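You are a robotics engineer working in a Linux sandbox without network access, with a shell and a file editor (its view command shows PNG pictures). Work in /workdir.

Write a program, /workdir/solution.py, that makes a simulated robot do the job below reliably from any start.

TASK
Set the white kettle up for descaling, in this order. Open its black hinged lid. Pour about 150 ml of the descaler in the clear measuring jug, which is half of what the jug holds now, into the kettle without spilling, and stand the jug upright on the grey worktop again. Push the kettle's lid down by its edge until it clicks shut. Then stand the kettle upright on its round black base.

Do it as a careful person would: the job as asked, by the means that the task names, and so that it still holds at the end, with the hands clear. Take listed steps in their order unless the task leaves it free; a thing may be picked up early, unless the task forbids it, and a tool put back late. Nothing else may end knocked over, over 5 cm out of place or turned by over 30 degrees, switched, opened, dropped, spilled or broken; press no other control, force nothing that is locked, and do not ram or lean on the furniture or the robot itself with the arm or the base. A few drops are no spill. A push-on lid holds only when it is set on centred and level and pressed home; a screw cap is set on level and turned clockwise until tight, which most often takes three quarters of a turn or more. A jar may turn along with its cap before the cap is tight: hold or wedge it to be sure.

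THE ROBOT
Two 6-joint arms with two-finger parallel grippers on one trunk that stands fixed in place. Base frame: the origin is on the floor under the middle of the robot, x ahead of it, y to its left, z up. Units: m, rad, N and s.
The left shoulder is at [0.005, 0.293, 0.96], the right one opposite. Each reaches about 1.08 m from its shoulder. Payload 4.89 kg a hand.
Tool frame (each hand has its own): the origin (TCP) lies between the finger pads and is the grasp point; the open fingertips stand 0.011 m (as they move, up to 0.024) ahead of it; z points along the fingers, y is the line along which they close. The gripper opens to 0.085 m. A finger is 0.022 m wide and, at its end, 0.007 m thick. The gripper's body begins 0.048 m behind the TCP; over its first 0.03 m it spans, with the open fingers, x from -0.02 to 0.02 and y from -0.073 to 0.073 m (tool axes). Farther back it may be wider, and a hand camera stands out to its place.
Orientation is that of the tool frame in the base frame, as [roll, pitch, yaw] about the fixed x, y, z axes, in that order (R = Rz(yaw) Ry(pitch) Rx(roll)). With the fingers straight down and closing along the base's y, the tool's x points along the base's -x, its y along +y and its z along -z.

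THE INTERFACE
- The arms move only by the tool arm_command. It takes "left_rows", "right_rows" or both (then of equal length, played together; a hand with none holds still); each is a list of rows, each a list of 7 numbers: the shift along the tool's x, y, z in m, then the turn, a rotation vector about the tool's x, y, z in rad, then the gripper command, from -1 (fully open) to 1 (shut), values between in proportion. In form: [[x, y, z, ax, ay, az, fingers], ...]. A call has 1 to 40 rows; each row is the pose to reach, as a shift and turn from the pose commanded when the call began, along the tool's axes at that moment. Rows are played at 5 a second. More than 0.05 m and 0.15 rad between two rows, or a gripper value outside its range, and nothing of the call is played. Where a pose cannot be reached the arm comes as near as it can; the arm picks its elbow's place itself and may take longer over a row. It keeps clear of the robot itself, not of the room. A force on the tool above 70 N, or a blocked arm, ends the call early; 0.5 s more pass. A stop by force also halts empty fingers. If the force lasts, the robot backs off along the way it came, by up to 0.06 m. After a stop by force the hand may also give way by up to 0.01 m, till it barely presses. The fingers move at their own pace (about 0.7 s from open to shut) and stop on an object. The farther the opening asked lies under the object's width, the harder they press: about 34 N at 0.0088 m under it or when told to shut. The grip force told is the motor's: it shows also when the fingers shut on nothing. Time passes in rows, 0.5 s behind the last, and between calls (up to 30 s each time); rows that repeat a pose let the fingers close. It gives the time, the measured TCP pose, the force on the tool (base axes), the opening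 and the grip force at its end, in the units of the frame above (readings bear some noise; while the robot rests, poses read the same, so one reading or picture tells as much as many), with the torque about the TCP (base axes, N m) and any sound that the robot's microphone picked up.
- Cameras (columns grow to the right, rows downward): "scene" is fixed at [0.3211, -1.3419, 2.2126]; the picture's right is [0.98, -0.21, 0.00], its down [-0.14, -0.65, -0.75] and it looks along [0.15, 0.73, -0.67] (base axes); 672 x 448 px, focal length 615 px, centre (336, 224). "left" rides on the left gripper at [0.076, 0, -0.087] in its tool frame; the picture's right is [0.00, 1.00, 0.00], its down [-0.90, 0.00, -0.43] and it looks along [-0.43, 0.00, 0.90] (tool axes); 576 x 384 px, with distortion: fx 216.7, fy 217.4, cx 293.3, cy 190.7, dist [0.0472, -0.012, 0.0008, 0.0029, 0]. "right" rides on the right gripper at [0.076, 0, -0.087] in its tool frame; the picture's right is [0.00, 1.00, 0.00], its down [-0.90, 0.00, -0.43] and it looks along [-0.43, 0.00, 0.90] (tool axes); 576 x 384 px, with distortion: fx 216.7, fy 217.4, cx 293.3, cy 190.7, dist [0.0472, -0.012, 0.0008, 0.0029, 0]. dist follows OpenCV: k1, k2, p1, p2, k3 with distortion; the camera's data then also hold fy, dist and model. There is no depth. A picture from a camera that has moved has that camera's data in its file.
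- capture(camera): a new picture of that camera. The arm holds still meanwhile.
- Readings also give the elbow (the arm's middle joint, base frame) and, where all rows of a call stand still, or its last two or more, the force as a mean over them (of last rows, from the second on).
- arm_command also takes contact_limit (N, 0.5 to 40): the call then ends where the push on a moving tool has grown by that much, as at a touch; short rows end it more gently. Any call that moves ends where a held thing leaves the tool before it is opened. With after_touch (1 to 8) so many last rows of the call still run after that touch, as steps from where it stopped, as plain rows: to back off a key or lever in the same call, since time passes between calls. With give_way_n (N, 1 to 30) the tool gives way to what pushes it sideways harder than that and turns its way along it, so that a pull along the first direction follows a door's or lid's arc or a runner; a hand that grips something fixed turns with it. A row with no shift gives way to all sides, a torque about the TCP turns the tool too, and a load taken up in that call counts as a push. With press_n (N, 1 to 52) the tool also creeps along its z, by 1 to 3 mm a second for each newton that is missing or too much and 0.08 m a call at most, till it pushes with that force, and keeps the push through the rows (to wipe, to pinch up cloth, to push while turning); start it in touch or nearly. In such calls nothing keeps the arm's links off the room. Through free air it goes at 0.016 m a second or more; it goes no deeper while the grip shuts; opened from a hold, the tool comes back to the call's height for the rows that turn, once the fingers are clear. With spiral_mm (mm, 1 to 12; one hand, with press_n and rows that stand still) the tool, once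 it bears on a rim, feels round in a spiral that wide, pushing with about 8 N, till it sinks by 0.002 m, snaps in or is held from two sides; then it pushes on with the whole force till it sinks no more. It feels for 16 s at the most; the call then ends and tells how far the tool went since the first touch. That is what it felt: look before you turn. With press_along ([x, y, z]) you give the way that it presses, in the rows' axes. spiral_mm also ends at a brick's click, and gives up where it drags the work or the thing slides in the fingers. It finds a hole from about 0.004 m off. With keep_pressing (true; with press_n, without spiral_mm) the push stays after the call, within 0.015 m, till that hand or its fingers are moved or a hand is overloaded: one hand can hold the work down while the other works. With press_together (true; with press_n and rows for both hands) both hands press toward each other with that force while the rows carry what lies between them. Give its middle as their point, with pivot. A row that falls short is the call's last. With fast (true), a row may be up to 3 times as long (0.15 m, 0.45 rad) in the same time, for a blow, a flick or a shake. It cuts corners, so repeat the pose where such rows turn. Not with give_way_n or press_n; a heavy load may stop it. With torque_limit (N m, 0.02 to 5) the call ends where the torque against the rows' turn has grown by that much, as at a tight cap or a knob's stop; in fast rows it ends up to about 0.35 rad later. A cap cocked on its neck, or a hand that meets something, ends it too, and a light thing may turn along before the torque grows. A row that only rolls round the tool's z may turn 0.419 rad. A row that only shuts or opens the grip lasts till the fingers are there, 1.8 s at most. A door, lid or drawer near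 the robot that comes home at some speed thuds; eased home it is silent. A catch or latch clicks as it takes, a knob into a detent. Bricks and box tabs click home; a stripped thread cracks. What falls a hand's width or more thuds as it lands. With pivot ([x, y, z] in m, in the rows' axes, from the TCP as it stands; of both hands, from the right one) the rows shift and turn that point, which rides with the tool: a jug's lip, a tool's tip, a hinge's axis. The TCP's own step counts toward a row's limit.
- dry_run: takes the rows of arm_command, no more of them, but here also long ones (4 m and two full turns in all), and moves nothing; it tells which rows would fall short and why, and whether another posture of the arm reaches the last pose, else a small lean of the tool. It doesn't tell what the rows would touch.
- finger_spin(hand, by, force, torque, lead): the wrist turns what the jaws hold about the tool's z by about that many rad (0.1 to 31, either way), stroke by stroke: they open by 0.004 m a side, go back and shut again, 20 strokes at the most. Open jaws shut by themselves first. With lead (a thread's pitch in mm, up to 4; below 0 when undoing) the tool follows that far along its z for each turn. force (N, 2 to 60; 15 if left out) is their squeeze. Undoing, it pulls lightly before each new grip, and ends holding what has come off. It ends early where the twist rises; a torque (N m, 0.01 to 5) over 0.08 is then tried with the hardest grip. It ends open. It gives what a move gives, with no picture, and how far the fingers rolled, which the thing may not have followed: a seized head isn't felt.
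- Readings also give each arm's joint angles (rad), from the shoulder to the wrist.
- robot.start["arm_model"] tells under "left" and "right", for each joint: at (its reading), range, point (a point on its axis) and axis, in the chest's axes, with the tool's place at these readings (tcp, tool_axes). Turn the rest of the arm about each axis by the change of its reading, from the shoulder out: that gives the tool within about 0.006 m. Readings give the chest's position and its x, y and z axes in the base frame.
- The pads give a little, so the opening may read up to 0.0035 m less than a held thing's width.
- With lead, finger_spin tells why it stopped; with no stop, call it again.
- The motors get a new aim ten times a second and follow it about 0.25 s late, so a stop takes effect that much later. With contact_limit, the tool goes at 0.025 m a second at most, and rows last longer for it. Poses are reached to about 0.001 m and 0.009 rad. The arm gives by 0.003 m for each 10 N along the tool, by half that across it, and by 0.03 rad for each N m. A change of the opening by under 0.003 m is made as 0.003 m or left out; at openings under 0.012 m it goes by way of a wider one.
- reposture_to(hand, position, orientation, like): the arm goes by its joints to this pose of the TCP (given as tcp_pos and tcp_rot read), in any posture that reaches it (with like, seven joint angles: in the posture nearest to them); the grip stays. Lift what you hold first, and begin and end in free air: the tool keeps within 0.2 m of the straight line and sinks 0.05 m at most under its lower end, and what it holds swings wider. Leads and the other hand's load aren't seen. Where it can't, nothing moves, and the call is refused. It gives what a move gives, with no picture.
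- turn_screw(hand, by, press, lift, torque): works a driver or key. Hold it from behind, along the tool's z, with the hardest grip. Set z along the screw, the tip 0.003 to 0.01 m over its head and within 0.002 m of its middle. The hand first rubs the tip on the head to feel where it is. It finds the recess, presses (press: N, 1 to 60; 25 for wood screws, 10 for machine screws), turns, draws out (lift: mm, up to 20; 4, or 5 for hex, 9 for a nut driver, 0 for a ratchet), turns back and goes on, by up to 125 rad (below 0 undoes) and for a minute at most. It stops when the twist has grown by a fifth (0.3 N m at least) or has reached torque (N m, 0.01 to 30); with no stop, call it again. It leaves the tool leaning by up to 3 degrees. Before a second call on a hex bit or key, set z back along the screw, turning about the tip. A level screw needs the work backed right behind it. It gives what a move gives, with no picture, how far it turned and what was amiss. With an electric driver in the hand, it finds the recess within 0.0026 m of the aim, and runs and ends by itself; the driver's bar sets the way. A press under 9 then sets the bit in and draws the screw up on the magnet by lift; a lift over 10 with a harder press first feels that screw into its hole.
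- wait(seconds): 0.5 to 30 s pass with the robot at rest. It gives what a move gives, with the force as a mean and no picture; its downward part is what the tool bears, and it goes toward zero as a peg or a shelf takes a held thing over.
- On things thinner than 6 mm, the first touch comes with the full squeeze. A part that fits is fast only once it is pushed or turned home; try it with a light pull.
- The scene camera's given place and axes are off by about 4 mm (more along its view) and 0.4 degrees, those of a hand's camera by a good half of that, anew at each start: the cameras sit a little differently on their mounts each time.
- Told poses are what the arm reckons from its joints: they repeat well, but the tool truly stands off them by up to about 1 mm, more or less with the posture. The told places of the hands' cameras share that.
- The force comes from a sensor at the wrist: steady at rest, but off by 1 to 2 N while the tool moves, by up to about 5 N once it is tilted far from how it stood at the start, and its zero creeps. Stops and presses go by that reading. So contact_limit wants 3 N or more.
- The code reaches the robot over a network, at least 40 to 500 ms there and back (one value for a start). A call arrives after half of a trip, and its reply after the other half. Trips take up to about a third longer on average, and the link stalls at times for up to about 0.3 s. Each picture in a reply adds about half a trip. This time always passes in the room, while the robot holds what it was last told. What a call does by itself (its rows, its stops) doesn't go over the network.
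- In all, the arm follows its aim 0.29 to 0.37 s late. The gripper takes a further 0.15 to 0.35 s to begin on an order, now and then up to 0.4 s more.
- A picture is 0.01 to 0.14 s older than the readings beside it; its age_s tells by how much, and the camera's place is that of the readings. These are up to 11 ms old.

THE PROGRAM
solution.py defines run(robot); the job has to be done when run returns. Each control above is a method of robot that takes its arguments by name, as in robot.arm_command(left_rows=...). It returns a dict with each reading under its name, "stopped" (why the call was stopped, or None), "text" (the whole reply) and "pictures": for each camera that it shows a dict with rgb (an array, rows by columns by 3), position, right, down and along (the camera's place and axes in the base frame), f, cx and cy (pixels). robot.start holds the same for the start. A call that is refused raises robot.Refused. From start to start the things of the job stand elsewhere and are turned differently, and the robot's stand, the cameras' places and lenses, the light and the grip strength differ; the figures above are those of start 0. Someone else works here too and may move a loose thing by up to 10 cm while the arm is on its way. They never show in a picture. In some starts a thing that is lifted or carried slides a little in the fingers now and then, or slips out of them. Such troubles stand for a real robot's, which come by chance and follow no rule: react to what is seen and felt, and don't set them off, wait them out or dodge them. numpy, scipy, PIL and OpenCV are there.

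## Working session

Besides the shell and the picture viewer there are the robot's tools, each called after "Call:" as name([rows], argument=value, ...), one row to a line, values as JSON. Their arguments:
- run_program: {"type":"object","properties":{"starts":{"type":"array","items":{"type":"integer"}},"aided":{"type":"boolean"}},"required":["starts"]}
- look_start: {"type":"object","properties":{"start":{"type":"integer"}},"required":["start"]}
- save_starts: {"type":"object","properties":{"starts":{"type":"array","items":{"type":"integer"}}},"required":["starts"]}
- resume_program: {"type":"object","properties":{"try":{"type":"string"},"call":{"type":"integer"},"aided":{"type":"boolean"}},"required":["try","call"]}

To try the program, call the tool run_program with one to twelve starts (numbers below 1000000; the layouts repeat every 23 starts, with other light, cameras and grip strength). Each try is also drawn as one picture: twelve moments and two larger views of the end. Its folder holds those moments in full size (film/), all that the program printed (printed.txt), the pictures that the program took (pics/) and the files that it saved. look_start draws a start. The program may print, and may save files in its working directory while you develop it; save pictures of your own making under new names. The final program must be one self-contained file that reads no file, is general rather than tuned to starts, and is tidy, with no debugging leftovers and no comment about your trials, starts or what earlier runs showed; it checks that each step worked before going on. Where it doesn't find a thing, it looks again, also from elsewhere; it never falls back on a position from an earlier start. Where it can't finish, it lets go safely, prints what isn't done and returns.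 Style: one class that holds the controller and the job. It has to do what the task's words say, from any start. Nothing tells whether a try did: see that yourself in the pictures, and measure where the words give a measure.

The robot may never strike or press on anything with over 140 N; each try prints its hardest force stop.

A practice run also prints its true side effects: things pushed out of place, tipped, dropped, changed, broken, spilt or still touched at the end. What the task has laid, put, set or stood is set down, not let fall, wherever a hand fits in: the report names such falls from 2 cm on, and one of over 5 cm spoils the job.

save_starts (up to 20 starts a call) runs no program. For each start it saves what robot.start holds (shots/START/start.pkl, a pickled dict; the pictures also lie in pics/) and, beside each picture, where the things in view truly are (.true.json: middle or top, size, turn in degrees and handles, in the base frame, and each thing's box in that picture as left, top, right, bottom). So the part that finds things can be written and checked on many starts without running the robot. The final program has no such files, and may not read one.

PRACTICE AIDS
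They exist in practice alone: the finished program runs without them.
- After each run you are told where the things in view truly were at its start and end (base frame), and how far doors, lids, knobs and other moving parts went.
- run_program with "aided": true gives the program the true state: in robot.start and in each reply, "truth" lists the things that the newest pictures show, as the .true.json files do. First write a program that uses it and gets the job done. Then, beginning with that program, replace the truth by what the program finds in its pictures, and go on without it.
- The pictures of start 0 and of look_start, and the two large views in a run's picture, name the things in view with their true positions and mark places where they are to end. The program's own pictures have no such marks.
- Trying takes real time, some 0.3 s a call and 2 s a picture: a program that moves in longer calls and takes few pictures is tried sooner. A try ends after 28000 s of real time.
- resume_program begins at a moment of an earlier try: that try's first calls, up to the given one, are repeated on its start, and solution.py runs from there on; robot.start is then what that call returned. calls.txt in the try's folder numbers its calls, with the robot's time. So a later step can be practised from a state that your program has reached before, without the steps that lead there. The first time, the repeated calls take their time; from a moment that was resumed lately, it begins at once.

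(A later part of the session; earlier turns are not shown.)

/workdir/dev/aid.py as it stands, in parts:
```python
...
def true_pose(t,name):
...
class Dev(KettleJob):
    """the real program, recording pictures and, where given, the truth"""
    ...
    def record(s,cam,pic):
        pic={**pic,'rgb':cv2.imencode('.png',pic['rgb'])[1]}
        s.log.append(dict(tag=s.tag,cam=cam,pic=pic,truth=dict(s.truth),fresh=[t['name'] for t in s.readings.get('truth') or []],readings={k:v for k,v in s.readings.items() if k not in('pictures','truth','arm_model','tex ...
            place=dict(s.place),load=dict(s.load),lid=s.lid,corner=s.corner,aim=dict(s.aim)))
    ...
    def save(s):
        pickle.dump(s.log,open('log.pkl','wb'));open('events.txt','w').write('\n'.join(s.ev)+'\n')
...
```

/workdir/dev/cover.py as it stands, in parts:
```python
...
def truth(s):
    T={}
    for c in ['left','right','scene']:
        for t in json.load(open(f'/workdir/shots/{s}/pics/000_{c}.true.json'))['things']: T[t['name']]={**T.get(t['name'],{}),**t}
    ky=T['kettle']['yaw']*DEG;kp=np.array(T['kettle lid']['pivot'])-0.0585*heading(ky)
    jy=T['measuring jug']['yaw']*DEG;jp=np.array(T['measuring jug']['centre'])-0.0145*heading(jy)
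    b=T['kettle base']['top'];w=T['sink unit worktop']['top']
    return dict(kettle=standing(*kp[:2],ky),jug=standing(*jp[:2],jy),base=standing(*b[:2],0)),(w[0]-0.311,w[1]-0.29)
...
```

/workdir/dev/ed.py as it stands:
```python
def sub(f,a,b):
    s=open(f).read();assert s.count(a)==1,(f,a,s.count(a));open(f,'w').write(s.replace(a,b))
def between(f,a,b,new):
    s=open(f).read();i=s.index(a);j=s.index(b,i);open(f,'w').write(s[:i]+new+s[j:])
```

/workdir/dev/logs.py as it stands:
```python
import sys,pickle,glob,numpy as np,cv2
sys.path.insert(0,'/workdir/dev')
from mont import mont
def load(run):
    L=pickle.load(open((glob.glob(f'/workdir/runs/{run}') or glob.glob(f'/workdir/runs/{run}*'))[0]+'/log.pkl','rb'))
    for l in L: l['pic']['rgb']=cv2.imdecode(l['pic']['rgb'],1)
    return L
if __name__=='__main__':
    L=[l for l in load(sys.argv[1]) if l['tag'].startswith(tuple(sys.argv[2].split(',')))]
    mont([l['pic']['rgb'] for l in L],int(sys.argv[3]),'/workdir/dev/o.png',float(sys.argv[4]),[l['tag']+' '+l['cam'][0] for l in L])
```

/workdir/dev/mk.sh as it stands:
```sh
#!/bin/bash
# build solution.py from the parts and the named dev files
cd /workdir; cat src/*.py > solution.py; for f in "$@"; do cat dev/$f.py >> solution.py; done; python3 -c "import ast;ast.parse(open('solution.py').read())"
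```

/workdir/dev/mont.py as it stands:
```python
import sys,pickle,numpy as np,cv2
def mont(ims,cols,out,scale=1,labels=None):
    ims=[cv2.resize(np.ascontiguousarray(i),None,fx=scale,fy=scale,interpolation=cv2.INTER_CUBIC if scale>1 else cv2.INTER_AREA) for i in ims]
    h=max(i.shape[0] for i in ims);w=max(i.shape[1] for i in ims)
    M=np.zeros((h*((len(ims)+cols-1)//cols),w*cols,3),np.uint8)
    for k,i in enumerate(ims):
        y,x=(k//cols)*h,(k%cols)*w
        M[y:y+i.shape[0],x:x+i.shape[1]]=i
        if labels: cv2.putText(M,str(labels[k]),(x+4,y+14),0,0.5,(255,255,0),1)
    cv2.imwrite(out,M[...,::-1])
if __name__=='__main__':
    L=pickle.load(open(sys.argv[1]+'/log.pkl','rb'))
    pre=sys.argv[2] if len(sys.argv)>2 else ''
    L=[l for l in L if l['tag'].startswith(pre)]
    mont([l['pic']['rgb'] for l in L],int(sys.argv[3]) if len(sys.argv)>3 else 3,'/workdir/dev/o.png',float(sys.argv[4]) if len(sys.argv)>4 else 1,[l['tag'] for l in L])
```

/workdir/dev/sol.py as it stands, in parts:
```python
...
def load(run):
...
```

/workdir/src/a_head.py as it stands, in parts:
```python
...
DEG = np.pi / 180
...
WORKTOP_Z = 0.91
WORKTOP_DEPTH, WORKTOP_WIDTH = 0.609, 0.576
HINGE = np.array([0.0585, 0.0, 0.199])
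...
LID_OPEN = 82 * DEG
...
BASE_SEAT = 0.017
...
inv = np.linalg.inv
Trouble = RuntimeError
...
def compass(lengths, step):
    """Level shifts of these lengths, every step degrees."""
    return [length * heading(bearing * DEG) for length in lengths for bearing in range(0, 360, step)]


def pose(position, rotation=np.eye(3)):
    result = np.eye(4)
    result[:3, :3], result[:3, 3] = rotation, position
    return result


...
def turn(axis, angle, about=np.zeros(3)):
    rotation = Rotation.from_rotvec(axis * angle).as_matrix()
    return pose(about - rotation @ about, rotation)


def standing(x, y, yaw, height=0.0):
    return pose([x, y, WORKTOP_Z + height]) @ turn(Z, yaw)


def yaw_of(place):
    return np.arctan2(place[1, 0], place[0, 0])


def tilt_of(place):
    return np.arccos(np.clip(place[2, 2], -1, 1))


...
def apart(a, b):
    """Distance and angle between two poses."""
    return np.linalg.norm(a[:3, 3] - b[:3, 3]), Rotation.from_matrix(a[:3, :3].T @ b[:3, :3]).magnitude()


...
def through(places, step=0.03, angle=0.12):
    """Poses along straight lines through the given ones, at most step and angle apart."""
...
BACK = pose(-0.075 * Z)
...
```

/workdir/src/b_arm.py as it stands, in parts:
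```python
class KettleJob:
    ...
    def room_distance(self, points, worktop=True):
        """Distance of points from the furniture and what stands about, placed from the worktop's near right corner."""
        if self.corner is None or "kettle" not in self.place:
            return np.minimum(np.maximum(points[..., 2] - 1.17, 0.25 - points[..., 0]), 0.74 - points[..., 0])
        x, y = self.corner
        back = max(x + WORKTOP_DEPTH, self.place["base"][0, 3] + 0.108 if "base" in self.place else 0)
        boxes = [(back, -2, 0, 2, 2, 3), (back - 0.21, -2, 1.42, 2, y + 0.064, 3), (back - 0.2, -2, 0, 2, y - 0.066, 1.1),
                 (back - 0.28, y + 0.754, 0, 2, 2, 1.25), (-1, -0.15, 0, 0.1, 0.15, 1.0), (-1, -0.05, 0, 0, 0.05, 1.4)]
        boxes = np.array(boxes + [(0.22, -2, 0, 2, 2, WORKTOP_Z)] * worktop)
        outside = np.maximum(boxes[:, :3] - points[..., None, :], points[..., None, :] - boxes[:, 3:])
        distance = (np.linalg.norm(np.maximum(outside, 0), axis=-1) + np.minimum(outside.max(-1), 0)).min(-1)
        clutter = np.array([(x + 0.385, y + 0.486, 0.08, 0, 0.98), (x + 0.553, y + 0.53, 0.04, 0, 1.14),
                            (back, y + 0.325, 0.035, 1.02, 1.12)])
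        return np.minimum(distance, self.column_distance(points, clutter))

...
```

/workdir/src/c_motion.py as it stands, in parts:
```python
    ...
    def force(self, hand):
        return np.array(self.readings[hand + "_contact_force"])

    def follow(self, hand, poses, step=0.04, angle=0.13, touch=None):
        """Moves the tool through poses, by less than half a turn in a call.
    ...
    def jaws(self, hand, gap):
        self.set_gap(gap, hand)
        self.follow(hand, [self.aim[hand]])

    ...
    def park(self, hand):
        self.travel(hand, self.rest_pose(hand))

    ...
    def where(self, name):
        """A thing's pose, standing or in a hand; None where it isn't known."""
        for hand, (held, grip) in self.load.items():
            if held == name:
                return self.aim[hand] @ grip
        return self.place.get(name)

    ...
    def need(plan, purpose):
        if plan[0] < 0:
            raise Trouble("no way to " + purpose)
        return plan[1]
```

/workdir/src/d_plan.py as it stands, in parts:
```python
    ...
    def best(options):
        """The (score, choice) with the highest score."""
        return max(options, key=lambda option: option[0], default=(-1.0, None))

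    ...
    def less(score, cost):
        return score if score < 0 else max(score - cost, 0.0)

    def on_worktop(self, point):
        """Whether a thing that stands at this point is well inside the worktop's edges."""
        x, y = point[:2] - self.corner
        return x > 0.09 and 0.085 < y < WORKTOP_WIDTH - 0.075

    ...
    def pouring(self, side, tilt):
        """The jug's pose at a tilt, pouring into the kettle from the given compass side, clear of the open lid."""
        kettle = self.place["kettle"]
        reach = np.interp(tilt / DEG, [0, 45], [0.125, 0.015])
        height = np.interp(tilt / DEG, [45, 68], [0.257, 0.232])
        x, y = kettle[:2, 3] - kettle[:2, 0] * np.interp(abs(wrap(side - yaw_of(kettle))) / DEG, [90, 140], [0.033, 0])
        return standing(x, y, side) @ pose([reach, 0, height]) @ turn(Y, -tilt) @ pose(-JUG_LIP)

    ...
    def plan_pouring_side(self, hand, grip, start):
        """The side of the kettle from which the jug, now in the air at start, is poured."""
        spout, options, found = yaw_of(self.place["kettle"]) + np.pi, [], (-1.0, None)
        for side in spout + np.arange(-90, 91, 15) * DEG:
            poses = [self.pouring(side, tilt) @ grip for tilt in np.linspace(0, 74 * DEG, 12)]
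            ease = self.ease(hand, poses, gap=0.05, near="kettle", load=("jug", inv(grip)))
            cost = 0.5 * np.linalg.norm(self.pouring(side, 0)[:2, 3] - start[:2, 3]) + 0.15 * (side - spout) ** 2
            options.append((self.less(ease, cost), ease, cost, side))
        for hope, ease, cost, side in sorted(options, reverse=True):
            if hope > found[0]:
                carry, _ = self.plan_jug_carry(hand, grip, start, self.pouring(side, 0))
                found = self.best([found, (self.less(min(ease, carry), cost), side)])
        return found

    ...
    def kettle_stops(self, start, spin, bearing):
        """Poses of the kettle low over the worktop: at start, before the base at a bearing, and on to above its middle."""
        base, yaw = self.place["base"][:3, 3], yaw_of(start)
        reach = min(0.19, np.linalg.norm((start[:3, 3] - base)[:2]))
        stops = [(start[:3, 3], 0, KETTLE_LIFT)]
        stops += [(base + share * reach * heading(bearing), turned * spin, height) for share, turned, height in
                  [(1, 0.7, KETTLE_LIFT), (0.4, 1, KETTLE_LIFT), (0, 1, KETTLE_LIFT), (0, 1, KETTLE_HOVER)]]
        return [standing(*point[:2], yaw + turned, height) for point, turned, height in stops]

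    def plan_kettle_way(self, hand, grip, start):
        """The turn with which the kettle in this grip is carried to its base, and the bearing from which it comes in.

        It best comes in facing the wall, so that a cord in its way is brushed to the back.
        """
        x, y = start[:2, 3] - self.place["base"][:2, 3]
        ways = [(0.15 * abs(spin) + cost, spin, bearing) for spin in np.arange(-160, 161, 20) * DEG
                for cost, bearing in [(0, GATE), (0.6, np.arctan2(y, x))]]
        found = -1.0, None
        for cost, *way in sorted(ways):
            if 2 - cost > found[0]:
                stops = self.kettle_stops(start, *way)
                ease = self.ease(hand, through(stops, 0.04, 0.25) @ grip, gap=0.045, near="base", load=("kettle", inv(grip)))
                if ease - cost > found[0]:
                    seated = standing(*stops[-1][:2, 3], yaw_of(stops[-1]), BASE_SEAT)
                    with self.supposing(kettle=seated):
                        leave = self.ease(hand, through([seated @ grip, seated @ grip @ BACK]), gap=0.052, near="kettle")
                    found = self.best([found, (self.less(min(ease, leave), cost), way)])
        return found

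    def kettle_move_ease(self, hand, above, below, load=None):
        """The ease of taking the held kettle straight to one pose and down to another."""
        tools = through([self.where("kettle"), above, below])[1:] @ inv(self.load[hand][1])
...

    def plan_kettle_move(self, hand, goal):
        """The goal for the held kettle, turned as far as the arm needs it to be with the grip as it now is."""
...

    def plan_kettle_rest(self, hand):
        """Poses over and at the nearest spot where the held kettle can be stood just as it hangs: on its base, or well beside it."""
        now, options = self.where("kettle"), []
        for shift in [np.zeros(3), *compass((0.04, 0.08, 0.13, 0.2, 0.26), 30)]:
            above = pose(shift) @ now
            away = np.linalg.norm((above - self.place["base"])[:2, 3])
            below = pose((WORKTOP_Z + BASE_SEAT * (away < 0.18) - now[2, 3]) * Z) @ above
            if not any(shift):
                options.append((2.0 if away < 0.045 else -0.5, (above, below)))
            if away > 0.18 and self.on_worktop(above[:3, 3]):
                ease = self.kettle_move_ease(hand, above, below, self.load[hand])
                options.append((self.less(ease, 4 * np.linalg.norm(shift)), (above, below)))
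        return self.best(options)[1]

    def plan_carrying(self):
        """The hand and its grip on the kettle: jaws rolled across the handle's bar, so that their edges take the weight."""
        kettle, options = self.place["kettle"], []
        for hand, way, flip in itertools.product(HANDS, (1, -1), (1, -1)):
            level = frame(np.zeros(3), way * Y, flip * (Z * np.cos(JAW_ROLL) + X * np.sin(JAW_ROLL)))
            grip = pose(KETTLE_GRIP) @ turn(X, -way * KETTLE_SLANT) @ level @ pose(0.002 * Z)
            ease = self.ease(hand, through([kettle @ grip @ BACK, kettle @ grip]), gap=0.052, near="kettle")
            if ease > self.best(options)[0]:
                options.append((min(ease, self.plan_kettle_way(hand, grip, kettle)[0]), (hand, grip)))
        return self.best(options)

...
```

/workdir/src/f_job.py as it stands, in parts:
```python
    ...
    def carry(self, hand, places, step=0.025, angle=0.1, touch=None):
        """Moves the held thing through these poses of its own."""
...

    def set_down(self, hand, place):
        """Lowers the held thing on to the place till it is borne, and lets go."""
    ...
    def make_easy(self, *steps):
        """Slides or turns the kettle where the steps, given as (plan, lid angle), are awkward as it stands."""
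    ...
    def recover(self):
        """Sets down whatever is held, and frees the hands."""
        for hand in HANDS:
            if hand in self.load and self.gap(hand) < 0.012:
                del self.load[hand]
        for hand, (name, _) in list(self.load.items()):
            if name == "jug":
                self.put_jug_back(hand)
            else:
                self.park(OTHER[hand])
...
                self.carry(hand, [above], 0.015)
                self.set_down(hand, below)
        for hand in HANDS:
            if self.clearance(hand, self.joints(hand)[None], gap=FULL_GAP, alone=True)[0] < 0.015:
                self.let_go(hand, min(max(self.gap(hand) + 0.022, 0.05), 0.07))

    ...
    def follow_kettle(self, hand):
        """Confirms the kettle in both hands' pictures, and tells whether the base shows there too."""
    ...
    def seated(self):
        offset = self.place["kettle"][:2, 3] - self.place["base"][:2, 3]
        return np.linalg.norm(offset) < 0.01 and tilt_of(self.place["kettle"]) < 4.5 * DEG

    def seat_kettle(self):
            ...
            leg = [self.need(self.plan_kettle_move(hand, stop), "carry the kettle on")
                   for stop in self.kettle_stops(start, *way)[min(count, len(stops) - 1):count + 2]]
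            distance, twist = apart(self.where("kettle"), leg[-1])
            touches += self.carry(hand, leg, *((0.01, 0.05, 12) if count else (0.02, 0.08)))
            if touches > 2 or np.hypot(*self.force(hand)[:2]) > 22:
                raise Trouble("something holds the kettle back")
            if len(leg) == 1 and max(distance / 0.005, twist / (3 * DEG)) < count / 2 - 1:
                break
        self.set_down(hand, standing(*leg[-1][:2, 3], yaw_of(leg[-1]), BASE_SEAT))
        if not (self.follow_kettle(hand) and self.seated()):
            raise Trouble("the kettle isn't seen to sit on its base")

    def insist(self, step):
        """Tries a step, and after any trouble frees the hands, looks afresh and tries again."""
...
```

```bash
cd /workdir; sed -i "s/l\['cam'\]=='right' or/i%2==0 or/" /tmp/t.py; cat > dev/cordlog.py <<'EOF'
import sys;sys.path.insert(0,'/workdir/dev')
from sol import *
for run in sys.argv[1:]:
    L=load(run);print('==',run);R=[]
    for i,l in enumerate(L):
        if 'follow_kettle' in l['tag'] and i+1<len(L) and 'follow_kettle' in L[i+1]['tag'] and L[i+1]['readings']['time']==l['readings']['time']: continue
        if 'follow_kettle' in l['tag'] or i==len(L)-1:
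            t=l['truth'];K=true_pose(t,'kettle');b=t['kettle base'];B=np.array(b.get('top') or b['centre']);h=l['cam']
            R.append((l['readings']['time'],' '.join(map(str,(i,'base',B[:2],b['yaw']-90*('top' not in b),'K-B',((K[:3,3]-B*[1,1,0]-0.91*Z)*1000).round(),'tilt',(K[:2,2]/DEG).round(1),'yaw %.0f'%(yaw_of(K)/DEG),h[0],'F',l['readings'][h+'_contact_force'],'gap %.0f'%(l['readings'][h+'_finger_gap']*1000))))))
    for e in open('/workdir/runs/%s/events.txt'%run):
        if any(k in e for k in('touch','RECOVER','NOFIT','MISS','FOLLOW')): R.append((float(e.split()[0]),'    '+e.strip()[:120]))
    t0=min([r[0] for r in R if 'base [' in r[1]]+[1e9])
    for t,s in sorted(R,key=lambda r:round(r[0])):
        if t>=t0-20: print(s)
EOF
python3 dev/cordlog.py 047_start82 047_start85 047_start108 047_start59
```

```text
== 047_start82
8 base [ 0.85  -0.078] 11.0 K-B [-415.   39.   47.] tilt [ 1.3 -0.5] yaw -0 r F [1.9, -2.5, -12.2] gap 38
10 base [ 0.85  -0.078] 11.0 K-B [-183.   53.   42.] tilt [-1.1  0.1] yaw -44 r F [1.9, -2.3, -12.2] gap 38
12 base [ 0.852 -0.077] 11.0 K-B [-78.  19.  45.] tilt [ 0.6 -0. ] yaw -60 r F [2.5, -1.3, -12.9] gap 38
14 base [ 0.872 -0.072] 29.0 K-B [-42. -19.  49.] tilt [4.1 1.3] yaw -50 r F [-0.3, 0.0, -11.4] gap 37
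16 base [ 0.872 -0.061] 38.0 K-B [-17. -24.  44.] tilt [1.6 1. ] yaw -53 r F [-0.8, -1.5, -12.7] gap 37
    70 touch carry seat_kettle short 19.4 [ -0.8  -1.5 -12.7]
18 base [ 0.872 -0.058] 43.0 K-B [-12. -22.  40.] tilt [0.7 0.6] yaw -55 r F [-2.2, -0.4, -14.2] gap 37
    73 touch carry seat_kettle short 20.1 [ -2.2  -0.4 -14.2]
    76 touch carry seat_kettle short 19.5 [ -3.5   0.2 -14.2]
    76 RECOVER
    86 touch carry set_down short 46.7 [ -0.3  -3.1 -14.1]
    90 touch let_go set_down short 56.8 [ 2.4 -1.4  0.9]
    90 RECOVER
    115 RECOVER
    138 RECOVER
    178 touch reach_for take short 20.6 [ 1.5 -1.9  0.9]
    178 RECOVER
31 base [ 0.868 -0.05 ] 48.0 K-B [-11. -28.  23.] tilt [0.2 0.8] yaw -49 r F [0.6, -1.8, 1.3] gap 85
== 047_start85
10 base [ 0.876 -0.101] -2.0 K-B [-312. -142.   49.] tilt [-1.   1.9] yaw 98 r F [1.7, 2.1, -14.5] gap 37
12 base [ 0.876 -0.101] -2.0 K-B [-172.  -76.   41.] tilt [-0.4 -1.2] yaw 129 r F [2.0, 0.6, -14.4] gap 37
14 base [ 0.877 -0.1  ] -2.0 K-B [-77. -35.  46.] tilt [0.7 0.7] yaw 137 r F [1.4, -0.2, -13.9] gap 37
16 base [ 0.899 -0.088] 0.0 K-B [-33. -23.  42.] tilt [2.6 1.2] yaw 135 r F [0.8, -0.6, -14.1] gap 37
18 base [ 0.92  -0.075] 3.0 K-B [-22. -20.  31.] tilt [0.3 0.3] yaw 140 r F [1.1, -1.2, -10.9] gap 36
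20 base [ 0.922 -0.061] -2.0 K-B [-14. -29.  31.] tilt [2.9 1.2] yaw 135 r F [-4.9, -2.5, -7.6] gap 36
22 base [ 0.922 -0.037] -16.0 K-B [-12. -45.  30.] tilt [2.3 0.8] yaw 136 r F [-2.3, -1.3, -9.4] gap 36
    119 touch carry seat_kettle short 11.5 [-2.3 -1.3 -9.4]
    119 NOFIT seat_kettle/follow_kettle 22 base q0.33/32 mv [-19 8 1|-0.0 0.0 0.1] err [14 -9 1|0.0 0.0 -105.6]
24 base [ 0.922 -0.037] -16.0 K-B [-13. -42.  30.] tilt [2.5 0.8] yaw 136 r F [-1.3, -1.2, -10.9] gap 36
    123 touch carry seat_kettle short 8.8 [ -1.3  -1.2 -10.9]
    126 touch carry seat_kettle short 26.3 [ -1.5  -0.8 -10.9]
    126 RECOVER
    138 touch carry set_down short 35.0 [-2.5 -1.2 -9.9]
30 base [ 0.922 -0.039] -15.0 K-B [ -9. -55.  52.] tilt [-2.1  3.6] yaw 140 r F [2.2, -0.6, -14.9] gap 35
32 base [ 0.922 -0.039] -15.0 K-B [-47.  13.  44.] tilt [ 0.  -0.5] yaw 140 r F [1.6, -0.1, -14.8] gap 35
    207 NOFIT seat_kettle/follow_kettle 32 base q0.34/25 mv [2 -3 0|-0.0 0.0 0.5] err [1 3 0|-0.0 -0.0 100.4]
34 base [ 0.922 -0.039] -15.0 K-B [-21.   2.  45.] tilt [0.5 1. ] yaw 141 r F [0.1, 0.0, -14.3] gap 35
    211 NOFIT seat_kettle/follow_kettle 34 base q0.31/31 mv [2 -3 1|-0.0 -0.0 1.1] err [1 2 1|0.0 -0.0 101.0]
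36 base [ 0.922 -0.042] -13.0 K-B [-19. -14.  48.] tilt [2.7 3.7] yaw 134 r F [-7.6, 3.1, -13.1] gap 35
38 base [ 0.922 -0.047] -9.0 K-B [-17.  -6.  46.] tilt [1.8 1.9] yaw 134 r F [-1.9, 1.0, -14.0] gap 36
    220 touch carry seat_kettle short 17.0 [ -1.9   1.  -14. ]
40 base [ 0.922 -0.055] -2.0 K-B [-16.   2.  43.] tilt [1.2 1.4] yaw 135 r F [-1.8, 0.2, -14.1] gap 36
    224 touch carry seat_kettle short 14.5 [ -1.8   0.2 -14.1]
    228 touch carry seat_kettle short 14.5 [ -1.5   0.3 -13.1]
    228 RECOVER
    239 touch carry set_down short 40.8 [ -4.1   0.2 -11.4]
    243 touch let_go set_down short 53.9 [-4.   0.6 -3.4]
    243 RECOVER
    247 touch let_go recover short 48.6 [-3.8 -1.3 -3.7]
    247 RECOVER
    251 touch let_go recover short 41.5 [-0.5 -0.5 -5.1]
    251 RECOVER
    254 touch let_go recover short 64.9 [-1.1 -0.4 -4.7]
== 047_start108
10 base [ 0.876 -0.1  ] -2.0 K-B [-313. -137.   38.] tilt [ 0.3 -2.2] yaw 100 r F [1.9, 0.3, -12.3] gap 40
12 base [ 0.876 -0.1  ] -2.0 K-B [-180.  -79.   38.] tilt [ 2.  -1.8] yaw 128 r F [2.3, -1.1, -12.3] gap 41
14 base [ 0.878 -0.099] -2.0 K-B [-79. -38.  43.] tilt [1. 1.] yaw 139 r F [1.9, -1.7, -11.8] gap 41
16 base [ 0.899 -0.088] 0.0 K-B [-35. -24.  40.] tilt [2.5 1.3] yaw 135 r F [1.4, -1.5, -11.9] gap 42
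18 base [ 0.92  -0.075] 3.0 K-B [-25. -20.  31.] tilt [0.1 0.7] yaw 139 r F [2.4, -2.0, -8.7] gap 42
20 base [ 0.922 -0.055] -7.0 K-B [-15. -33.  29.] tilt [1.5 1.7] yaw 136 r F [-6.0, -3.0, -5.6] gap 42
22 base [ 0.922 -0.04 ] -16.0 K-B [-16. -35.  30.] tilt [2.  1.5] yaw 136 r F [-1.0, -2.3, -8.0] gap 42
    105 touch carry seat_kettle short 11.1 [-1.  -2.3 -8. ]
24 base [ 0.922 -0.04 ] -16.0 K-B [-15. -35.  31.] tilt [2.  2.1] yaw 136 r F [-1.1, -3.5, -8.6] gap 42
    108 touch carry seat_kettle short 14.6 [-1.1 -3.5 -8.6]
    111 touch carry seat_kettle short 15.2 [-0.4 -2.4 -9.3]
    111 RECOVER
    121 touch carry set_down short 37.6 [-0.6 -2.  -7.6]
30 base [ 0.922 -0.04 ] -16.0 K-B [-19. -42.  34.] tilt [ 3.1 -0.4] yaw 142 r F [3.4, -0.3, -13.0] gap 40
32 base [ 0.922 -0.04 ] -16.0 K-B [-48.   8.  42.] tilt [ 0.9 -0.2] yaw 141 r F [3.0, -1.3, -12.8] gap 40
    184 NOFIT seat_kettle/follow_kettle 32 base q0.31/27 mv [5 10 0|-0.0 0.0 1.9] err [6 8 0|0.0 0.0 -15.0]
34 base [ 0.922 -0.04 ] -16.0 K-B [-25.  -2.  42.] tilt [1.4 0.2] yaw 139 r F [1.5, -0.5, -11.6] gap 41
36 base [ 0.922 -0.046] -12.0 K-B [-18. -10.  45.] tilt [2.5 2.4] yaw 135 r F [-4.4, 1.7, -9.0] gap 41
38 base [ 0.922 -0.063] 0.0 K-B [-15.   3.  36.] tilt [1.2 1.9] yaw 135 r F [-10.6, 0.9, -1.3] gap 42
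40 base [ 0.922 -0.063] 0.0 K-B [-15.  -3.  37.] tilt [1.2 1.8] yaw 139 r F [-5.0, -1.0, -7.7] gap 42
    198 touch carry seat_kettle short 24.6 [-5.  -1.  -7.7]
42 base [ 0.922 -0.062] 0.0 K-B [-17.  -8.  37.] tilt [1.6 1.7] yaw 143 r F [-3.6, -1.2, -8.2] gap 42
    201 touch carry seat_kettle short 13.5 [-3.6 -1.2 -8.2]
    204 touch carry seat_kettle short 11.7 [-3.3 -1.1 -7.7]
    204 RECOVER
    214 touch carry set_down short 43.5 [-2.  -0.9 -9.3]
    218 touch let_go set_down short 44.4 [ 0.2 -1.1 -1.9]
    218 RECOVER
    221 touch let_go recover short 63.7 [-2.3 -2.   0.2]
    221 RECOVER
    223 touch let_go recover short 60.3 [ 1.6 -3.4  2.1]
    223 RECOVER
    249 MISS survey/look 45 base q0.21/108 err [-132 180 0|-0.0 -0.0 -166.6]
46 base [ 0.922 -0.062] 0.0 K-B [-26. -15.  25.] tilt [-1.9 -0.1] yaw 168 l F [-1.6, 1.1, 0.6] gap 85
== 047_start59
8 base [ 0.85  -0.078] 11.0 K-B [-417.   39.   48.] tilt [2.1 0.1] yaw -0 r F [-2.1, -4.7, -13.8] gap 37
10 base [ 0.85  -0.078] 11.0 K-B [-182.   57.   46.] tilt [ 0.4 -1.2] yaw -45 r F [-1.2, -4.5, -10.7] gap 37
12 base [ 0.852 -0.077] 11.0 K-B [-79.  16.  46.] tilt [0.6 0.6] yaw -59 r F [-0.6, -3.0, -10.1] gap 37
14 base [ 0.872 -0.072] 31.0 K-B [-40. -15.  48.] tilt [3.7 1.4] yaw -53 r F [-2.1, -2.5, -9.5] gap 37
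16 base [ 0.872 -0.063] 50.0 K-B [-10.  -6.  38.] tilt [ 2.7 -1.6] yaw -57 r F [-2.6, -1.1, -5.9] gap 36
18 base [ 0.872 -0.06 ] 59.0 K-B [ 3.  0. 30.] tilt [0.3 0.2] yaw -63 r F [-2.3, -0.9, -6.5] gap 36
    85 touch carry set_down short 26.8 [-2.7 -1.8 -5. ]
20 base [ 0.872 -0.057] 64.0 K-B [ 1.  2. 20.] tilt [-1.8  1.1] yaw -60 r F [1.1, -2.0, 4.4] gap 50
    92 RECOVER
23 base [ 0.872 -0.057] 64.0 K-B [ 1.  2. 20.] tilt [-1.8  1.1] yaw -60 r F [-1.6, -3.4, -0.2] gap 85
```

```bash
cd /workdir/src; cat > /tmp/e9.py <<'EOF'
import sys;sys.path.insert(0,'/workdir/dev')
from ed import *
between('f_job.py','''        """Opens the fingers and draws the hand back along them."""''','''    def carry(''','''        """Opens the fingers and draws the hand back along them, opening wider where it catches."""
        self.load.pop(hand, None)
        behind = self.aim[hand] @ BACK
        for wider in 0, 0.007, 0.014:
            self.jaws(hand, gap + wider)
            if not self.follow(hand, [behind], 0.016, touch=6):
                return
        raise Trouble("the hand caught on something as it drew back")

''')
between('f_job.py','''        touches = 0
''','''        self.set_down(hand, standing(*leg''','''        touches = 0
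        for count in range(10):
            self.follow_kettle(hand)
            leg = [self.need(self.plan_kettle_move(hand, stop), "carry the kettle on")
                   for stop in self.kettle_stops(start, *way)[min(count, len(stops) - 1):count + 2]]
            distance, twist = apart(self.where("kettle"), leg[-1])
            touches += self.carry(hand, leg, *((0.01, 0.05, 25) if count else (0.02, 0.08)))
            if touches > 2 or np.hypot(*self.force(hand)[:2]) > 25:
                raise Trouble("something holds the kettle back")
            if len(leg) == 1 and max(distance / 0.005, twist / (3 * DEG)) < count / 2 - 1:
                break
''')
EOF
python3 /tmp/e9.py; cd ..; cat > dev/x4.py <<'EOF'
def run(robot):
    s=Dev(robot)
    for c,p in robot.start['pictures'].items(): s.tag='start';s.record(c,p)
    try:
        s.insist(lambda:s.make_easy((s.plan_opening, 0), (s.plan_shutting, LID_OPEN), (s.plan_pouring, LID_OPEN), (s.plan_carrying, 0)))
        print(s.insist(s.seat_kettle))
        with contextlib.suppress(Trouble): s.recover();s.park('right');s.park('left')
        t=s.truth['kettle base'];K=true_pose(s.truth,'kettle');B=t.get('top') or t['centre'];print('base',B,t['yaw']-90*('top' not in t),'kettle',((K[:3,3]-B)*1000).round()[:2],K[2,3].round(3),'tilt %.1f'%(tilt_of(K)/DEG))
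    finally: s.save()
EOF
dev/mk.sh aid x4
```

```text
(no output)
```

Call:
run_program(starts=[82,85,108,131], aided=true)

```text
start 82: the program ran to its end; ended at 168 s after 63 calls; force stops 0; side effects: none; picture: runs/048_start82/film.png
truly, at the start (base frame, m): kettle lid middle [0.436, -0.038, 1.109], turned to -0.0 degrees (shut 0.0, open 82.0); measuring jug middle [0.431, 0.192, 0.982], turned -23.0 degrees; kettle middle [0.464, -0.039, 1.008], turned -1.0 degrees; sink unit worktop top [0.649, -0.025, 0.91], turned -90.0 degrees; kettle base top [0.85, -0.078, 0.927], turned 11.0 degrees; kettle switch middle [0.487, -0.136, 0.932], turned to -0.0 degrees (shut 0.0, open 14.0)
truly, at the end (base frame, m): kettle lid middle [0.867, -0.062, 1.128], turned to -0.0 degrees (shut 0.0, open 82.0); measuring jug middle [0.431, 0.192, 0.982], turned -23.0 degrees; kettle middle [0.886, -0.088, 1.028], turned -57.0 degrees; sink unit worktop top [0.649, -0.025, 0.91], turned -90.0 degrees
truly, parts that move: kettle lid turns from 0 (shut) to 82 (open) degrees: -0 at the start, -0 to -0 on the way, -0 at the end; kettle switch turns from 0 (shut) to 14 (open) degrees: -0 at the start, -0 to -0 on the way, 0 at the end; top sink unit drawer slides from 0 (shut) to 475 (open) mm: 0 at the start, 0 to 0 on the way, 0 at the end; second sink unit drawer slides from 0 (shut) to 475 (open) mm: 0 at the start, 0 to 0 on the way, 0 at the end; tap spout turns from 0 (shut) to 60 (open) degrees: 0 at the start, 0 to 0 on the way, 0 at the end; top left spares cabinet drawer slides from 0 (shut) to 117 (open) mm: 0 at the start, 0 to 0 on the way, 0 at the end; middle left spares cabinet drawer slides from 0 (shut) to 117 (open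) mm: 0 at the start, 0 to 0 on the way, 0 at the end; bottom left spares cabinet drawer slides from 0 (shut) to 117 (open) mm: 0 at the start, 0 to 0 on the way, 0 at the end
Trouble at 127 s: the kettle isn't seen to sit on its base.
True
base [0.871, -0.06, 0.927] 65.0 kettle [ 3. -6.] 0.929 tilt 2.3

start 85: the program ran to its end; ended at 197 s after 74 calls; force stops 0; side effects: none; picture: runs/048_start85/film.png
truly, at the start (base frame, m): kettle lid middle [0.535, -0.199, 1.109], turned to -0.0 degrees (shut 0.0, open 82.0); measuring jug middle [0.525, 0.055, 0.982], turned -86.0 degrees; kettle middle [0.532, -0.171, 1.008], turned 97.0 degrees; sink unit worktop top [0.699, -0.075, 0.91], turned -90.0 degrees; kettle base top [0.876, -0.101, 0.927], turned -2.0 degrees
truly, at the end (base frame, m): kettle lid middle [0.908, -0.073, 1.129], turned to -0.0 degrees (shut 0.0, open 82.0); measuring jug middle [0.525, 0.055, 0.982], turned -86.0 degrees; kettle middle [0.927, -0.1, 1.029], turned -58.0 degrees; sink unit worktop top [0.699, -0.075, 0.91], turned -90.0 degrees
truly, parts that move: kettle lid turns from 0 (shut) to 82 (open) degrees: -0 at the start, -0 to -0 on the way, -0 at the end; kettle switch turns from 0 (shut) to 14 (open) degrees: -0 at the start, -0 to -0 on the way, 0 at the end; top sink unit drawer slides from 0 (shut) to 475 (open) mm: 0 at the start, 0 to 0 on the way, 0 at the end; top left spares cabinet drawer slides from 0 (shut) to 117 (open) mm: 0 at the start, 0 to 0 on the way, 0 at the end; middle left spares cabinet drawer slides from 0 (shut) to 117 (open) mm: 0 at the start, 0 to 0 on the way, 0 at the end; second sink unit drawer slides from 0 (shut) to 475 (open) mm: 0 at the start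, 0 to 0 on the way, 0 at the end; tap spout turns from 0 (shut) to 60 (open) degrees: 0 at the start, 0 to 0 on the way, 0 at the end
Trouble at 139 s: something holds the kettle back.
True
base [0.921, -0.07, 0.927] 39.0 kettle [-5. -9.] 0.93 tilt 3.2

start 108: the program ran to its end; ended at 302 s after 114 calls; force stops 0; side effects: none; picture: runs/048_start108/film.png
truly, at the start (base frame, m): kettle lid middle [0.535, -0.199, 1.109], turned to -0.0 degrees (shut 0.0, open 82.0); measuring jug middle [0.525, 0.055, 0.982], turned -86.0 degrees; kettle middle [0.532, -0.171, 1.008], turned 98.0 degrees; sink unit worktop top [0.699, -0.075, 0.91], turned -90.0 degrees; kettle base top [0.876, -0.1, 0.927], turned -2.0 degrees
truly, at the end (base frame, m): kettle lid middle [0.914, -0.09, 1.131], turned to -0.0 degrees (shut 0.0, open 82.0); measuring jug middle [0.525, 0.055, 0.982], turned -86.0 degrees; kettle middle [0.928, -0.115, 1.031], turned -56.0 degrees; sink unit worktop top [0.699, -0.075, 0.91], turned -90.0 degrees
truly, parts that move: kettle lid turns from 0 (shut) to 82 (open) degrees: -0 at the start, -0 to -0 on the way, -0 at the end; kettle switch turns from 0 (shut) to 14 (open) degrees: -0 at the start, -0 to -0 on the way, 0 at the end; top sink unit drawer slides from 0 (shut) to 475 (open) mm: 0 at the start, 0 to 0 on the way, 0 at the end; top left spares cabinet drawer slides from 0 (shut) to 117 (open) mm: 0 at the start, 0 to 0 on the way, 0 at the end; middle left spares cabinet drawer slides from 0 (shut) to 117 (open) mm: 0 at the start, 0 to 0 on the way, 0 at the end; second sink unit drawer slides from 0 (shut) to 475 (open) mm: 0 at the start, 0 to 0 on the way, 0 at the end; tap spout turns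 from 0 (shut) to 60 (open) degrees: 0 at the start, 0 to 0 on the way, 0 at the end; tap lever turns from 0 (shut) to 40 (open) degrees: -0 at the start, -0 to -0 on the way, -0 at the end
Trouble at 111 s: no way to carry the kettle on.
Trouble at 169 s: the hand met something on its way to the kettle.
Trouble at 209 s: the hand met something on its way to the kettle.
Trouble at 248 s: the hand met something on its way to the kettle.
Trouble at 290 s: the hand met something on its way to the kettle.
False
base [0.922, -0.073, 0.927] 34.0 kettle [-11. -20.] 0.933 tilt 1.0

start 131: the program ran to its end; ended at 325 s after 116 calls; force stops 0; side effects: none; picture: runs/048_start131/film.png
truly, at the start (base frame, m): kettle lid middle [0.535, -0.199, 1.109], turned to -0.0 degrees (shut 0.0, open 82.0); measuring jug middle [0.525, 0.055, 0.982], turned -86.0 degrees; kettle middle [0.532, -0.171, 1.008], turned 97.0 degrees; sink unit worktop top [0.699, -0.075, 0.91], turned -90.0 degrees; kettle base top [0.876, -0.101, 0.927], turned -2.0 degrees
truly, at the end (base frame, m): kettle lid middle [0.909, -0.075, 1.129], turned to -0.0 degrees (shut 0.0, open 82.0); measuring jug middle [0.525, 0.055, 0.982], turned -86.0 degrees; kettle middle [0.929, -0.103, 1.03], turned -57.0 degrees; sink unit worktop top [0.699, -0.075, 0.91], turned -90.0 degrees
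truly, parts that move: kettle lid turns from 0 (shut) to 82 (open) degrees: -0 at the start, -0 to -0 on the way, -0 at the end; kettle switch turns from 0 (shut) to 14 (open) degrees: -0 at the start, -0 to -0 on the way, 0 at the end; top sink unit drawer slides from 0 (shut) to 475 (open) mm: 0 at the start, 0 to 0 on the way, 0 at the end; top left spares cabinet drawer slides from 0 (shut) to 117 (open) mm: 0 at the start, 0 to 0 on the way, 0 at the end; middle left spares cabinet drawer slides from 0 (shut) to 117 (open) mm: 0 at the start, 0 to 0 on the way, 0 at the end; second sink unit drawer slides from 0 (shut) to 475 (open) mm: 0 at the start, 0 to 0 on the way, 0 at the end; tap spout turns from 0 (shut) to 60 (open) degrees: 0 at the start, 0 to 0 on the way, 0 at the end; bottom left spares cabinet drawer slides from 0 (shut) to 117 (open) mm: 0 at the start, 0 to 0 on the way, 0 at the end
Trouble at 128 s: something holds the kettle back.
Trouble at 188 s: the hand met something on its way to the kettle.
Trouble at 229 s: the hand met something on its way to the kettle.
Trouble at 271 s: the hand met something on its way to the kettle.
Trouble at 313 s: the hand met something on its way to the kettle.
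False
base [0.921, -0.071, 0.927] 38.0 kettle [ -3. -11.] 0.93 tilt 3.3
```

```bash
cd /workdir/src; sed -n 108,122p b_arm.py; cat > /tmp/e10.py <<'EOF'
import sys;sys.path.insert(0,'/workdir/dev')
from ed import *
between('d_plan.py','''    def kettle_move_ease(''','''    def plan_kettle_rest(''','''    def kettle_move_ease(self, hand, above, height, load=None):
        """The ease of taking the held kettle straight to a pose, and from there down to a height."""
        tools = through([self.where("kettle"), above, at_height(above, height)])[1:] @ inv(self.load[hand][1])
        return self.ease(hand, tools, False, gap=0.045, near="base", load=load)

    def plan_kettle_move(self, hand, goal):
        """The goal for the held kettle, turned or left leaning as far as the arm needs it with the grip as it now is."""
        choices = [(abs(spin), goal @ turn(Z, spin)) for spin in np.array([0, 5, -5, 10, -10, 20, -20]) * DEG]
        found = -1.0, None
        for cost, place in choices + [(0.5, pose(goal[:3, 3], self.where("kettle")[:3, :3]))]:
            if found[0] < 0.8 - cost:
                found = self.best([found, (self.less(min(self.kettle_move_ease(hand, place, BASE_SEAT), 0.8), cost), place)])
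        return found

''')
between('d_plan.py','''    def plan_kettle_rest(''','''    def plan_carrying(''','''    def plan_kettle_rest(self, hand):
        """A pose near by over which the held kettle can be stood as it hangs, on its base or well beside it, and the height."""
        now, base = self.where("kettle"), self.place["base"]
        options = [(2.0 if level_distance(now, base) < 0.045 else -0.5, (now, BASE_SEAT))]
        for shift in [np.zeros(3), *compass((0.04, 0.08, 0.13, 0.2, 0.26), 30)]:
            above = pose(shift) @ now
            if level_distance(above, base) > 0.18 and self.on_worktop(above[:3, 3]):
                ease = self.kettle_move_ease(hand, above, 0, self.load[hand])
                options.append((self.less(ease, 4 * np.linalg.norm(shift)), (above, 0)))
        return self.best(options)

''')
sub('a_head.py','''def yaw_of(''','''def at_height(place, height):
    """The pose raised or lowered to a height over the worktop."""
    return pose([*place[:2, 3], WORKTOP_Z + height], place[:3, :3])


def level_distance(a, b):
    return np.linalg.norm(a[:2, 3] - b[:2, 3])


def yaw_of(''')
sub('f_job.py','''                above, below = self.plan_kettle_rest(hand)
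                self.carry(hand, [above], 0.015)
                self.set_down(hand, below)
''','''                _, (above, height) = self.plan_kettle_rest(hand)
                self.carry(hand, [above], 0.015)
                self.set_down(hand, at_height(above, height))
''')
sub('f_job.py','''self.set_down(hand, standing(*leg[-1][:2, 3], yaw_of(leg[-1]), BASE_SEAT))''','''self.set_down(hand, at_height(leg[-1], BASE_SEAT))''')
sub('f_job.py','''        offset = self.place["kettle"][:2, 3] - self.place["base"][:2, 3]
        return np.linalg.norm(offset) < 0.01 and tilt_of(self.place["kettle"]) < 4.5 * DEG
''','''        return level_distance(self.place["kettle"], self.place["base"]) < 0.01 and tilt_of(self.place["kettle"]) < 4.5 * DEG
''')
sub('d_plan.py','''seated = standing(*stops[-1][:2, 3], yaw_of(stops[-1]), BASE_SEAT)''','''seated = at_height(stops[-1], BASE_SEAT)''')
sub('d_plan.py','''reach = min(0.19, np.linalg.norm((start[:3, 3] - base)[:2]))''','''reach = min(0.19, level_distance(start, self.place["base"]))''')
sub('d_plan.py','''0.5 * np.linalg.norm(self.pouring(side, 0)[:2, 3] - start[:2, 3])''','''0.5 * level_distance(self.pouring(side, 0), start)''')
sub('b_arm.py','''        back = max(x + WORKTOP_DEPTH, self.place["base"][0, 3] + 0.108 if "base" in self.place else 0)
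''','''        plug = max(x + WORKTOP_DEPTH - 0.012, self.place["base"][0, 3] + 0.108 if "base" in self.place else 0)
        back = min(x + WORKTOP_DEPTH, plug)
''')
sub('b_arm.py','''(back, y + 0.325, 0.035, 1.02, 1.12)''','''(plug, y + 0.325, 0.035, 1.02, 1.12)''')
sub('a_head.py','''WORKTOP_DEPTH, WORKTOP_WIDTH = 0.609,''','''WORKTOP_DEPTH, WORKTOP_WIDTH = 0.621,''')
EOF
python3 /tmp/e10.py; cd ..; dev/mk.sh aid; python3 dev/mock.py 13 16 3 | tr '\n' ' '; dev/mk.sh aid x4
```

```text
    def room_distance(self, points, worktop=True):
        """Distance of points from the furniture and what stands about, placed from the worktop's near right corner."""
        if self.corner is None or "kettle" not in self.place:
            return np.minimum(np.maximum(points[..., 2] - 1.17, 0.25 - points[..., 0]), 0.74 - points[..., 0])
        x, y = self.corner
        back = max(x + WORKTOP_DEPTH, self.place["base"][0, 3] + 0.108 if "base" in self.place else 0)
        boxes = [(back, -2, 0, 2, 2, 3), (back - 0.21, -2, 1.42, 2, y + 0.064, 3), (back - 0.2, -2, 0, 2, y - 0.066, 1.1),
                 (back - 0.28, y + 0.754, 0, 2, 2, 1.25), (-1, -0.15, 0, 0.1, 0.15, 1.0), (-1, -0.05, 0, 0, 0.05, 1.4)]
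        boxes = np.array(boxes + [(0.22, -2, 0, 2, 2, WORKTOP_Z)] * worktop)
        outside = np.maximum(boxes[:, :3] - points[..., None, :], points[..., None, :] - boxes[:, 3:])
        distance = (np.linalg.norm(np.maximum(outside, 0), axis=-1) + np.minimum(outside.max(-1), 0)).min(-1)
        clutter = np.array([(x + 0.385, y + 0.486, 0.08, 0, 0.98), (x + 0.553, y + 0.53, 0.04, 0, 1.14),
                            (back, y + 0.325, 0.035, 1.02, 1.12)])
        return np.minimum(distance, self.column_distance(points, clutter))

13: slide4 W Poured 150 ml of 300 ml. W Done.   sim 210 calls 84 cpu 6.3 16: slide4 W Poured 150 ml of 300 ml. W Done.   sim 219 calls 87 cpu 8.2 3: slide4 Nroute2.2 route3.4 W Nroute0.3 route2.1 Poured 150 ml of 300 ml. W Done.   sim 223 calls 89 cpu 9.0 
```

Call:
run_program(starts=[105,108,131,62], aided=true)

```text
start 105: the program ran to its end; ended at 153 s after 59 calls; force stops 0; side effects: none; picture: runs/049_start105/film.png
truly, at the start (base frame, m): kettle lid middle [0.436, -0.038, 1.109], turned to -0.0 degrees (shut 0.0, open 82.0); measuring jug middle [0.431, 0.192, 0.982], turned -23.0 degrees; kettle middle [0.464, -0.039, 1.008], turned -1.0 degrees; sink unit worktop top [0.649, -0.025, 0.91], turned -90.0 degrees; kettle base top [0.85, -0.078, 0.927], turned 11.0 degrees; kettle switch middle [0.487, -0.136, 0.932], turned to -0.0 degrees (shut 0.0, open 14.0)
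truly, at the end (base frame, m): kettle lid middle [0.863, -0.052, 1.128], turned to -0.0 degrees (shut 0.0, open 82.0); measuring jug middle [0.431, 0.192, 0.982], turned -23.0 degrees; kettle middle [0.871, -0.082, 1.028], turned -79.0 degrees; sink unit worktop top [0.649, -0.025, 0.91], turned -90.0 degrees
truly, parts that move: kettle lid turns from 0 (shut) to 82 (open) degrees: -0 at the start, -0 to -0 on the way, -0 at the end; kettle switch turns from 0 (shut) to 14 (open) degrees: -0 at the start, -0 to -0 on the way, 0 at the end; top sink unit drawer slides from 0 (shut) to 475 (open) mm: 0 at the start, 0 to 0 on the way, 0 at the end; second sink unit drawer slides from 0 (shut) to 475 (open) mm: 0 at the start, 0 to 0 on the way, 0 at the end; tap spout turns from 0 (shut) to 60 (open) degrees: 0 at the start, 0 to 0 on the way, 0 at the end; tap lever turns from 0 (shut) to 40 (open) degrees: -0 at the start, -0 to -0 on the way, -0 at the end
True
base [0.871, -0.059, 0.927] 65.0 kettle [-1.  3.] 0.93 tilt 2.6

start 108: the program ran to its end; ended at 254 s after 112 calls; force stops 0; side effects: none; picture: runs/049_start108/film.png
truly, at the start (base frame, m): kettle lid middle [0.535, -0.199, 1.109], turned to -0.0 degrees (shut 0.0, open 82.0); measuring jug middle [0.525, 0.055, 0.982], turned -86.0 degrees; kettle middle [0.532, -0.171, 1.008], turned 98.0 degrees; sink unit worktop top [0.699, -0.075, 0.91], turned -90.0 degrees; kettle base top [0.876, -0.1, 0.927], turned -2.0 degrees
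truly, at the end (base frame, m): kettle lid middle [0.91, -0.078, 1.128], turned to -0.0 degrees (shut 0.0, open 82.0); measuring jug middle [0.525, 0.055, 0.982], turned -86.0 degrees; kettle middle [0.927, -0.106, 1.029], turned -59.0 degrees; sink unit worktop top [0.699, -0.075, 0.91], turned -90.0 degrees
truly, parts that move: kettle lid turns from 0 (shut) to 82 (open) degrees: -0 at the start, -0 to -0 on the way, -0 at the end; kettle switch turns from 0 (shut) to 14 (open) degrees: -0 at the start, -0 to -0 on the way, 0 at the end; top sink unit drawer slides from 0 (shut) to 475 (open) mm: 0 at the start, 0 to 0 on the way, 0 at the end; top left spares cabinet drawer slides from 0 (shut) to 117 (open) mm: 0 at the start, 0 to 0 on the way, 0 at the end; middle left spares cabinet drawer slides from 0 (shut) to 117 (open) mm: 0 at the start, 0 to 0 on the way, 0 at the end; second sink unit drawer slides from 0 (shut) to 475 (open) mm: 0 at the start, 0 to 0 on the way, 0 at the end; tap spout turns from 0 (shut) to 60 (open) degrees: 0 at the start, 0 to 0 on the way, 0 at the end; tap lever turns from 0 (shut) to 40 (open) degrees: -0 at the start, -0 to -0 on the way, -0 at the end
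Trouble at 110 s: no way to carry the kettle on.
Trouble at 200 s: no way to carry the kettle on.
True
base [0.921, -0.079, 0.927] 41.0 kettle [-7. -6.] 0.93 tilt 2.4

start 131: the program ran to its end; ended at 182 s after 68 calls; force stops 0; side effects: none; picture: runs/049_start131/film.png
truly, at the start (base frame, m): kettle lid middle [0.535, -0.199, 1.109], turned to -0.0 degrees (shut 0.0, open 82.0); measuring jug middle [0.525, 0.055, 0.982], turned -86.0 degrees; kettle middle [0.532, -0.171, 1.008], turned 97.0 degrees; sink unit worktop top [0.699, -0.075, 0.91], turned -90.0 degrees; kettle base top [0.876, -0.101, 0.927], turned -2.0 degrees
truly, at the end (base frame, m): kettle lid middle [0.91, -0.074, 1.128], turned to -0.0 degrees (shut 0.0, open 82.0); measuring jug middle [0.525, 0.055, 0.982], turned -86.0 degrees; kettle middle [0.926, -0.102, 1.029], turned -63.0 degrees; sink unit worktop top [0.699, -0.075, 0.91], turned -90.0 degrees
truly, parts that move: kettle lid turns from 0 (shut) to 82 (open) degrees: -0 at the start, -0 to -0 on the way, -0 at the end; kettle switch turns from 0 (shut) to 14 (open) degrees: -0 at the start, -0 to -0 on the way, 0 at the end; top sink unit drawer slides from 0 (shut) to 475 (open) mm: 0 at the start, 0 to 0 on the way, 0 at the end; top left spares cabinet drawer slides from 0 (shut) to 117 (open) mm: 0 at the start, 0 to 0 on the way, 0 at the end; middle left spares cabinet drawer slides from 0 (shut) to 117 (open) mm: 0 at the start, 0 to 0 on the way, 0 at the end; second sink unit drawer slides from 0 (shut) to 475 (open) mm: 0 at the start, 0 to 0 on the way, 0 at the end; tap spout turns from 0 (shut) to 60 (open) degrees: 0 at the start, 0 to 0 on the way, 0 at the end
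Trouble at 127 s: something holds the kettle back.
True
base [0.922, -0.075, 0.927] 41.0 kettle [-5. -5.] 0.93 tilt 2.8

start 62: the program ran to its end; ended at 173 s after 67 calls; force stops 0; side effects: none; picture: runs/049_start62/film.png
truly, at the start (base frame, m): kettle lid middle [0.535, -0.199, 1.109], turned to -0.0 degrees (shut 0.0, open 82.0); measuring jug middle [0.525, 0.055, 0.982], turned -86.0 degrees; kettle middle [0.532, -0.171, 1.008], turned 97.0 degrees; sink unit worktop top [0.699, -0.075, 0.91], turned -90.0 degrees; kettle base top [0.876, -0.101, 0.927], turned -2.0 degrees
truly, at the end (base frame, m): kettle lid middle [0.91, -0.073, 1.128], turned to -0.0 degrees (shut 0.0, open 82.0); measuring jug middle [0.525, 0.055, 0.982], turned -86.0 degrees; kettle middle [0.927, -0.101, 1.029], turned -62.0 degrees; sink unit worktop top [0.699, -0.075, 0.91], turned -90.0 degrees
truly, parts that move: kettle lid turns from 0 (shut) to 82 (open) degrees: -0 at the start, -0 to -0 on the way, -0 at the end; kettle switch turns from 0 (shut) to 14 (open) degrees: -0 at the start, -0 to -0 on the way, 0 at the end; top sink unit drawer slides from 0 (shut) to 475 (open) mm: 0 at the start, 0 to 0 on the way, 0 at the end; top left spares cabinet drawer slides from 0 (shut) to 117 (open) mm: 0 at the start, 0 to 0 on the way, 0 at the end; middle left spares cabinet drawer slides from 0 (shut) to 117 (open) mm: 0 at the start, 0 to 0 on the way, 0 at the end; second sink unit drawer slides from 0 (shut) to 475 (open) mm: 0 at the start, 0 to 0 on the way, 0 at the end; tap spout turns from 0 (shut) to 60 (open) degrees: 0 at the start, 0 to 0 on the way, 0 at the end; bottom left spares cabinet drawer slides from 0 (shut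) to 117 (open) mm: 0 at the start, 0 to 0 on the way, 0 at the end
Trouble at 120 s: something holds the kettle back.
True
base [0.921, -0.073, 0.927] 41.0 kettle [-4. -6.] 0.93 tilt 3.0
```

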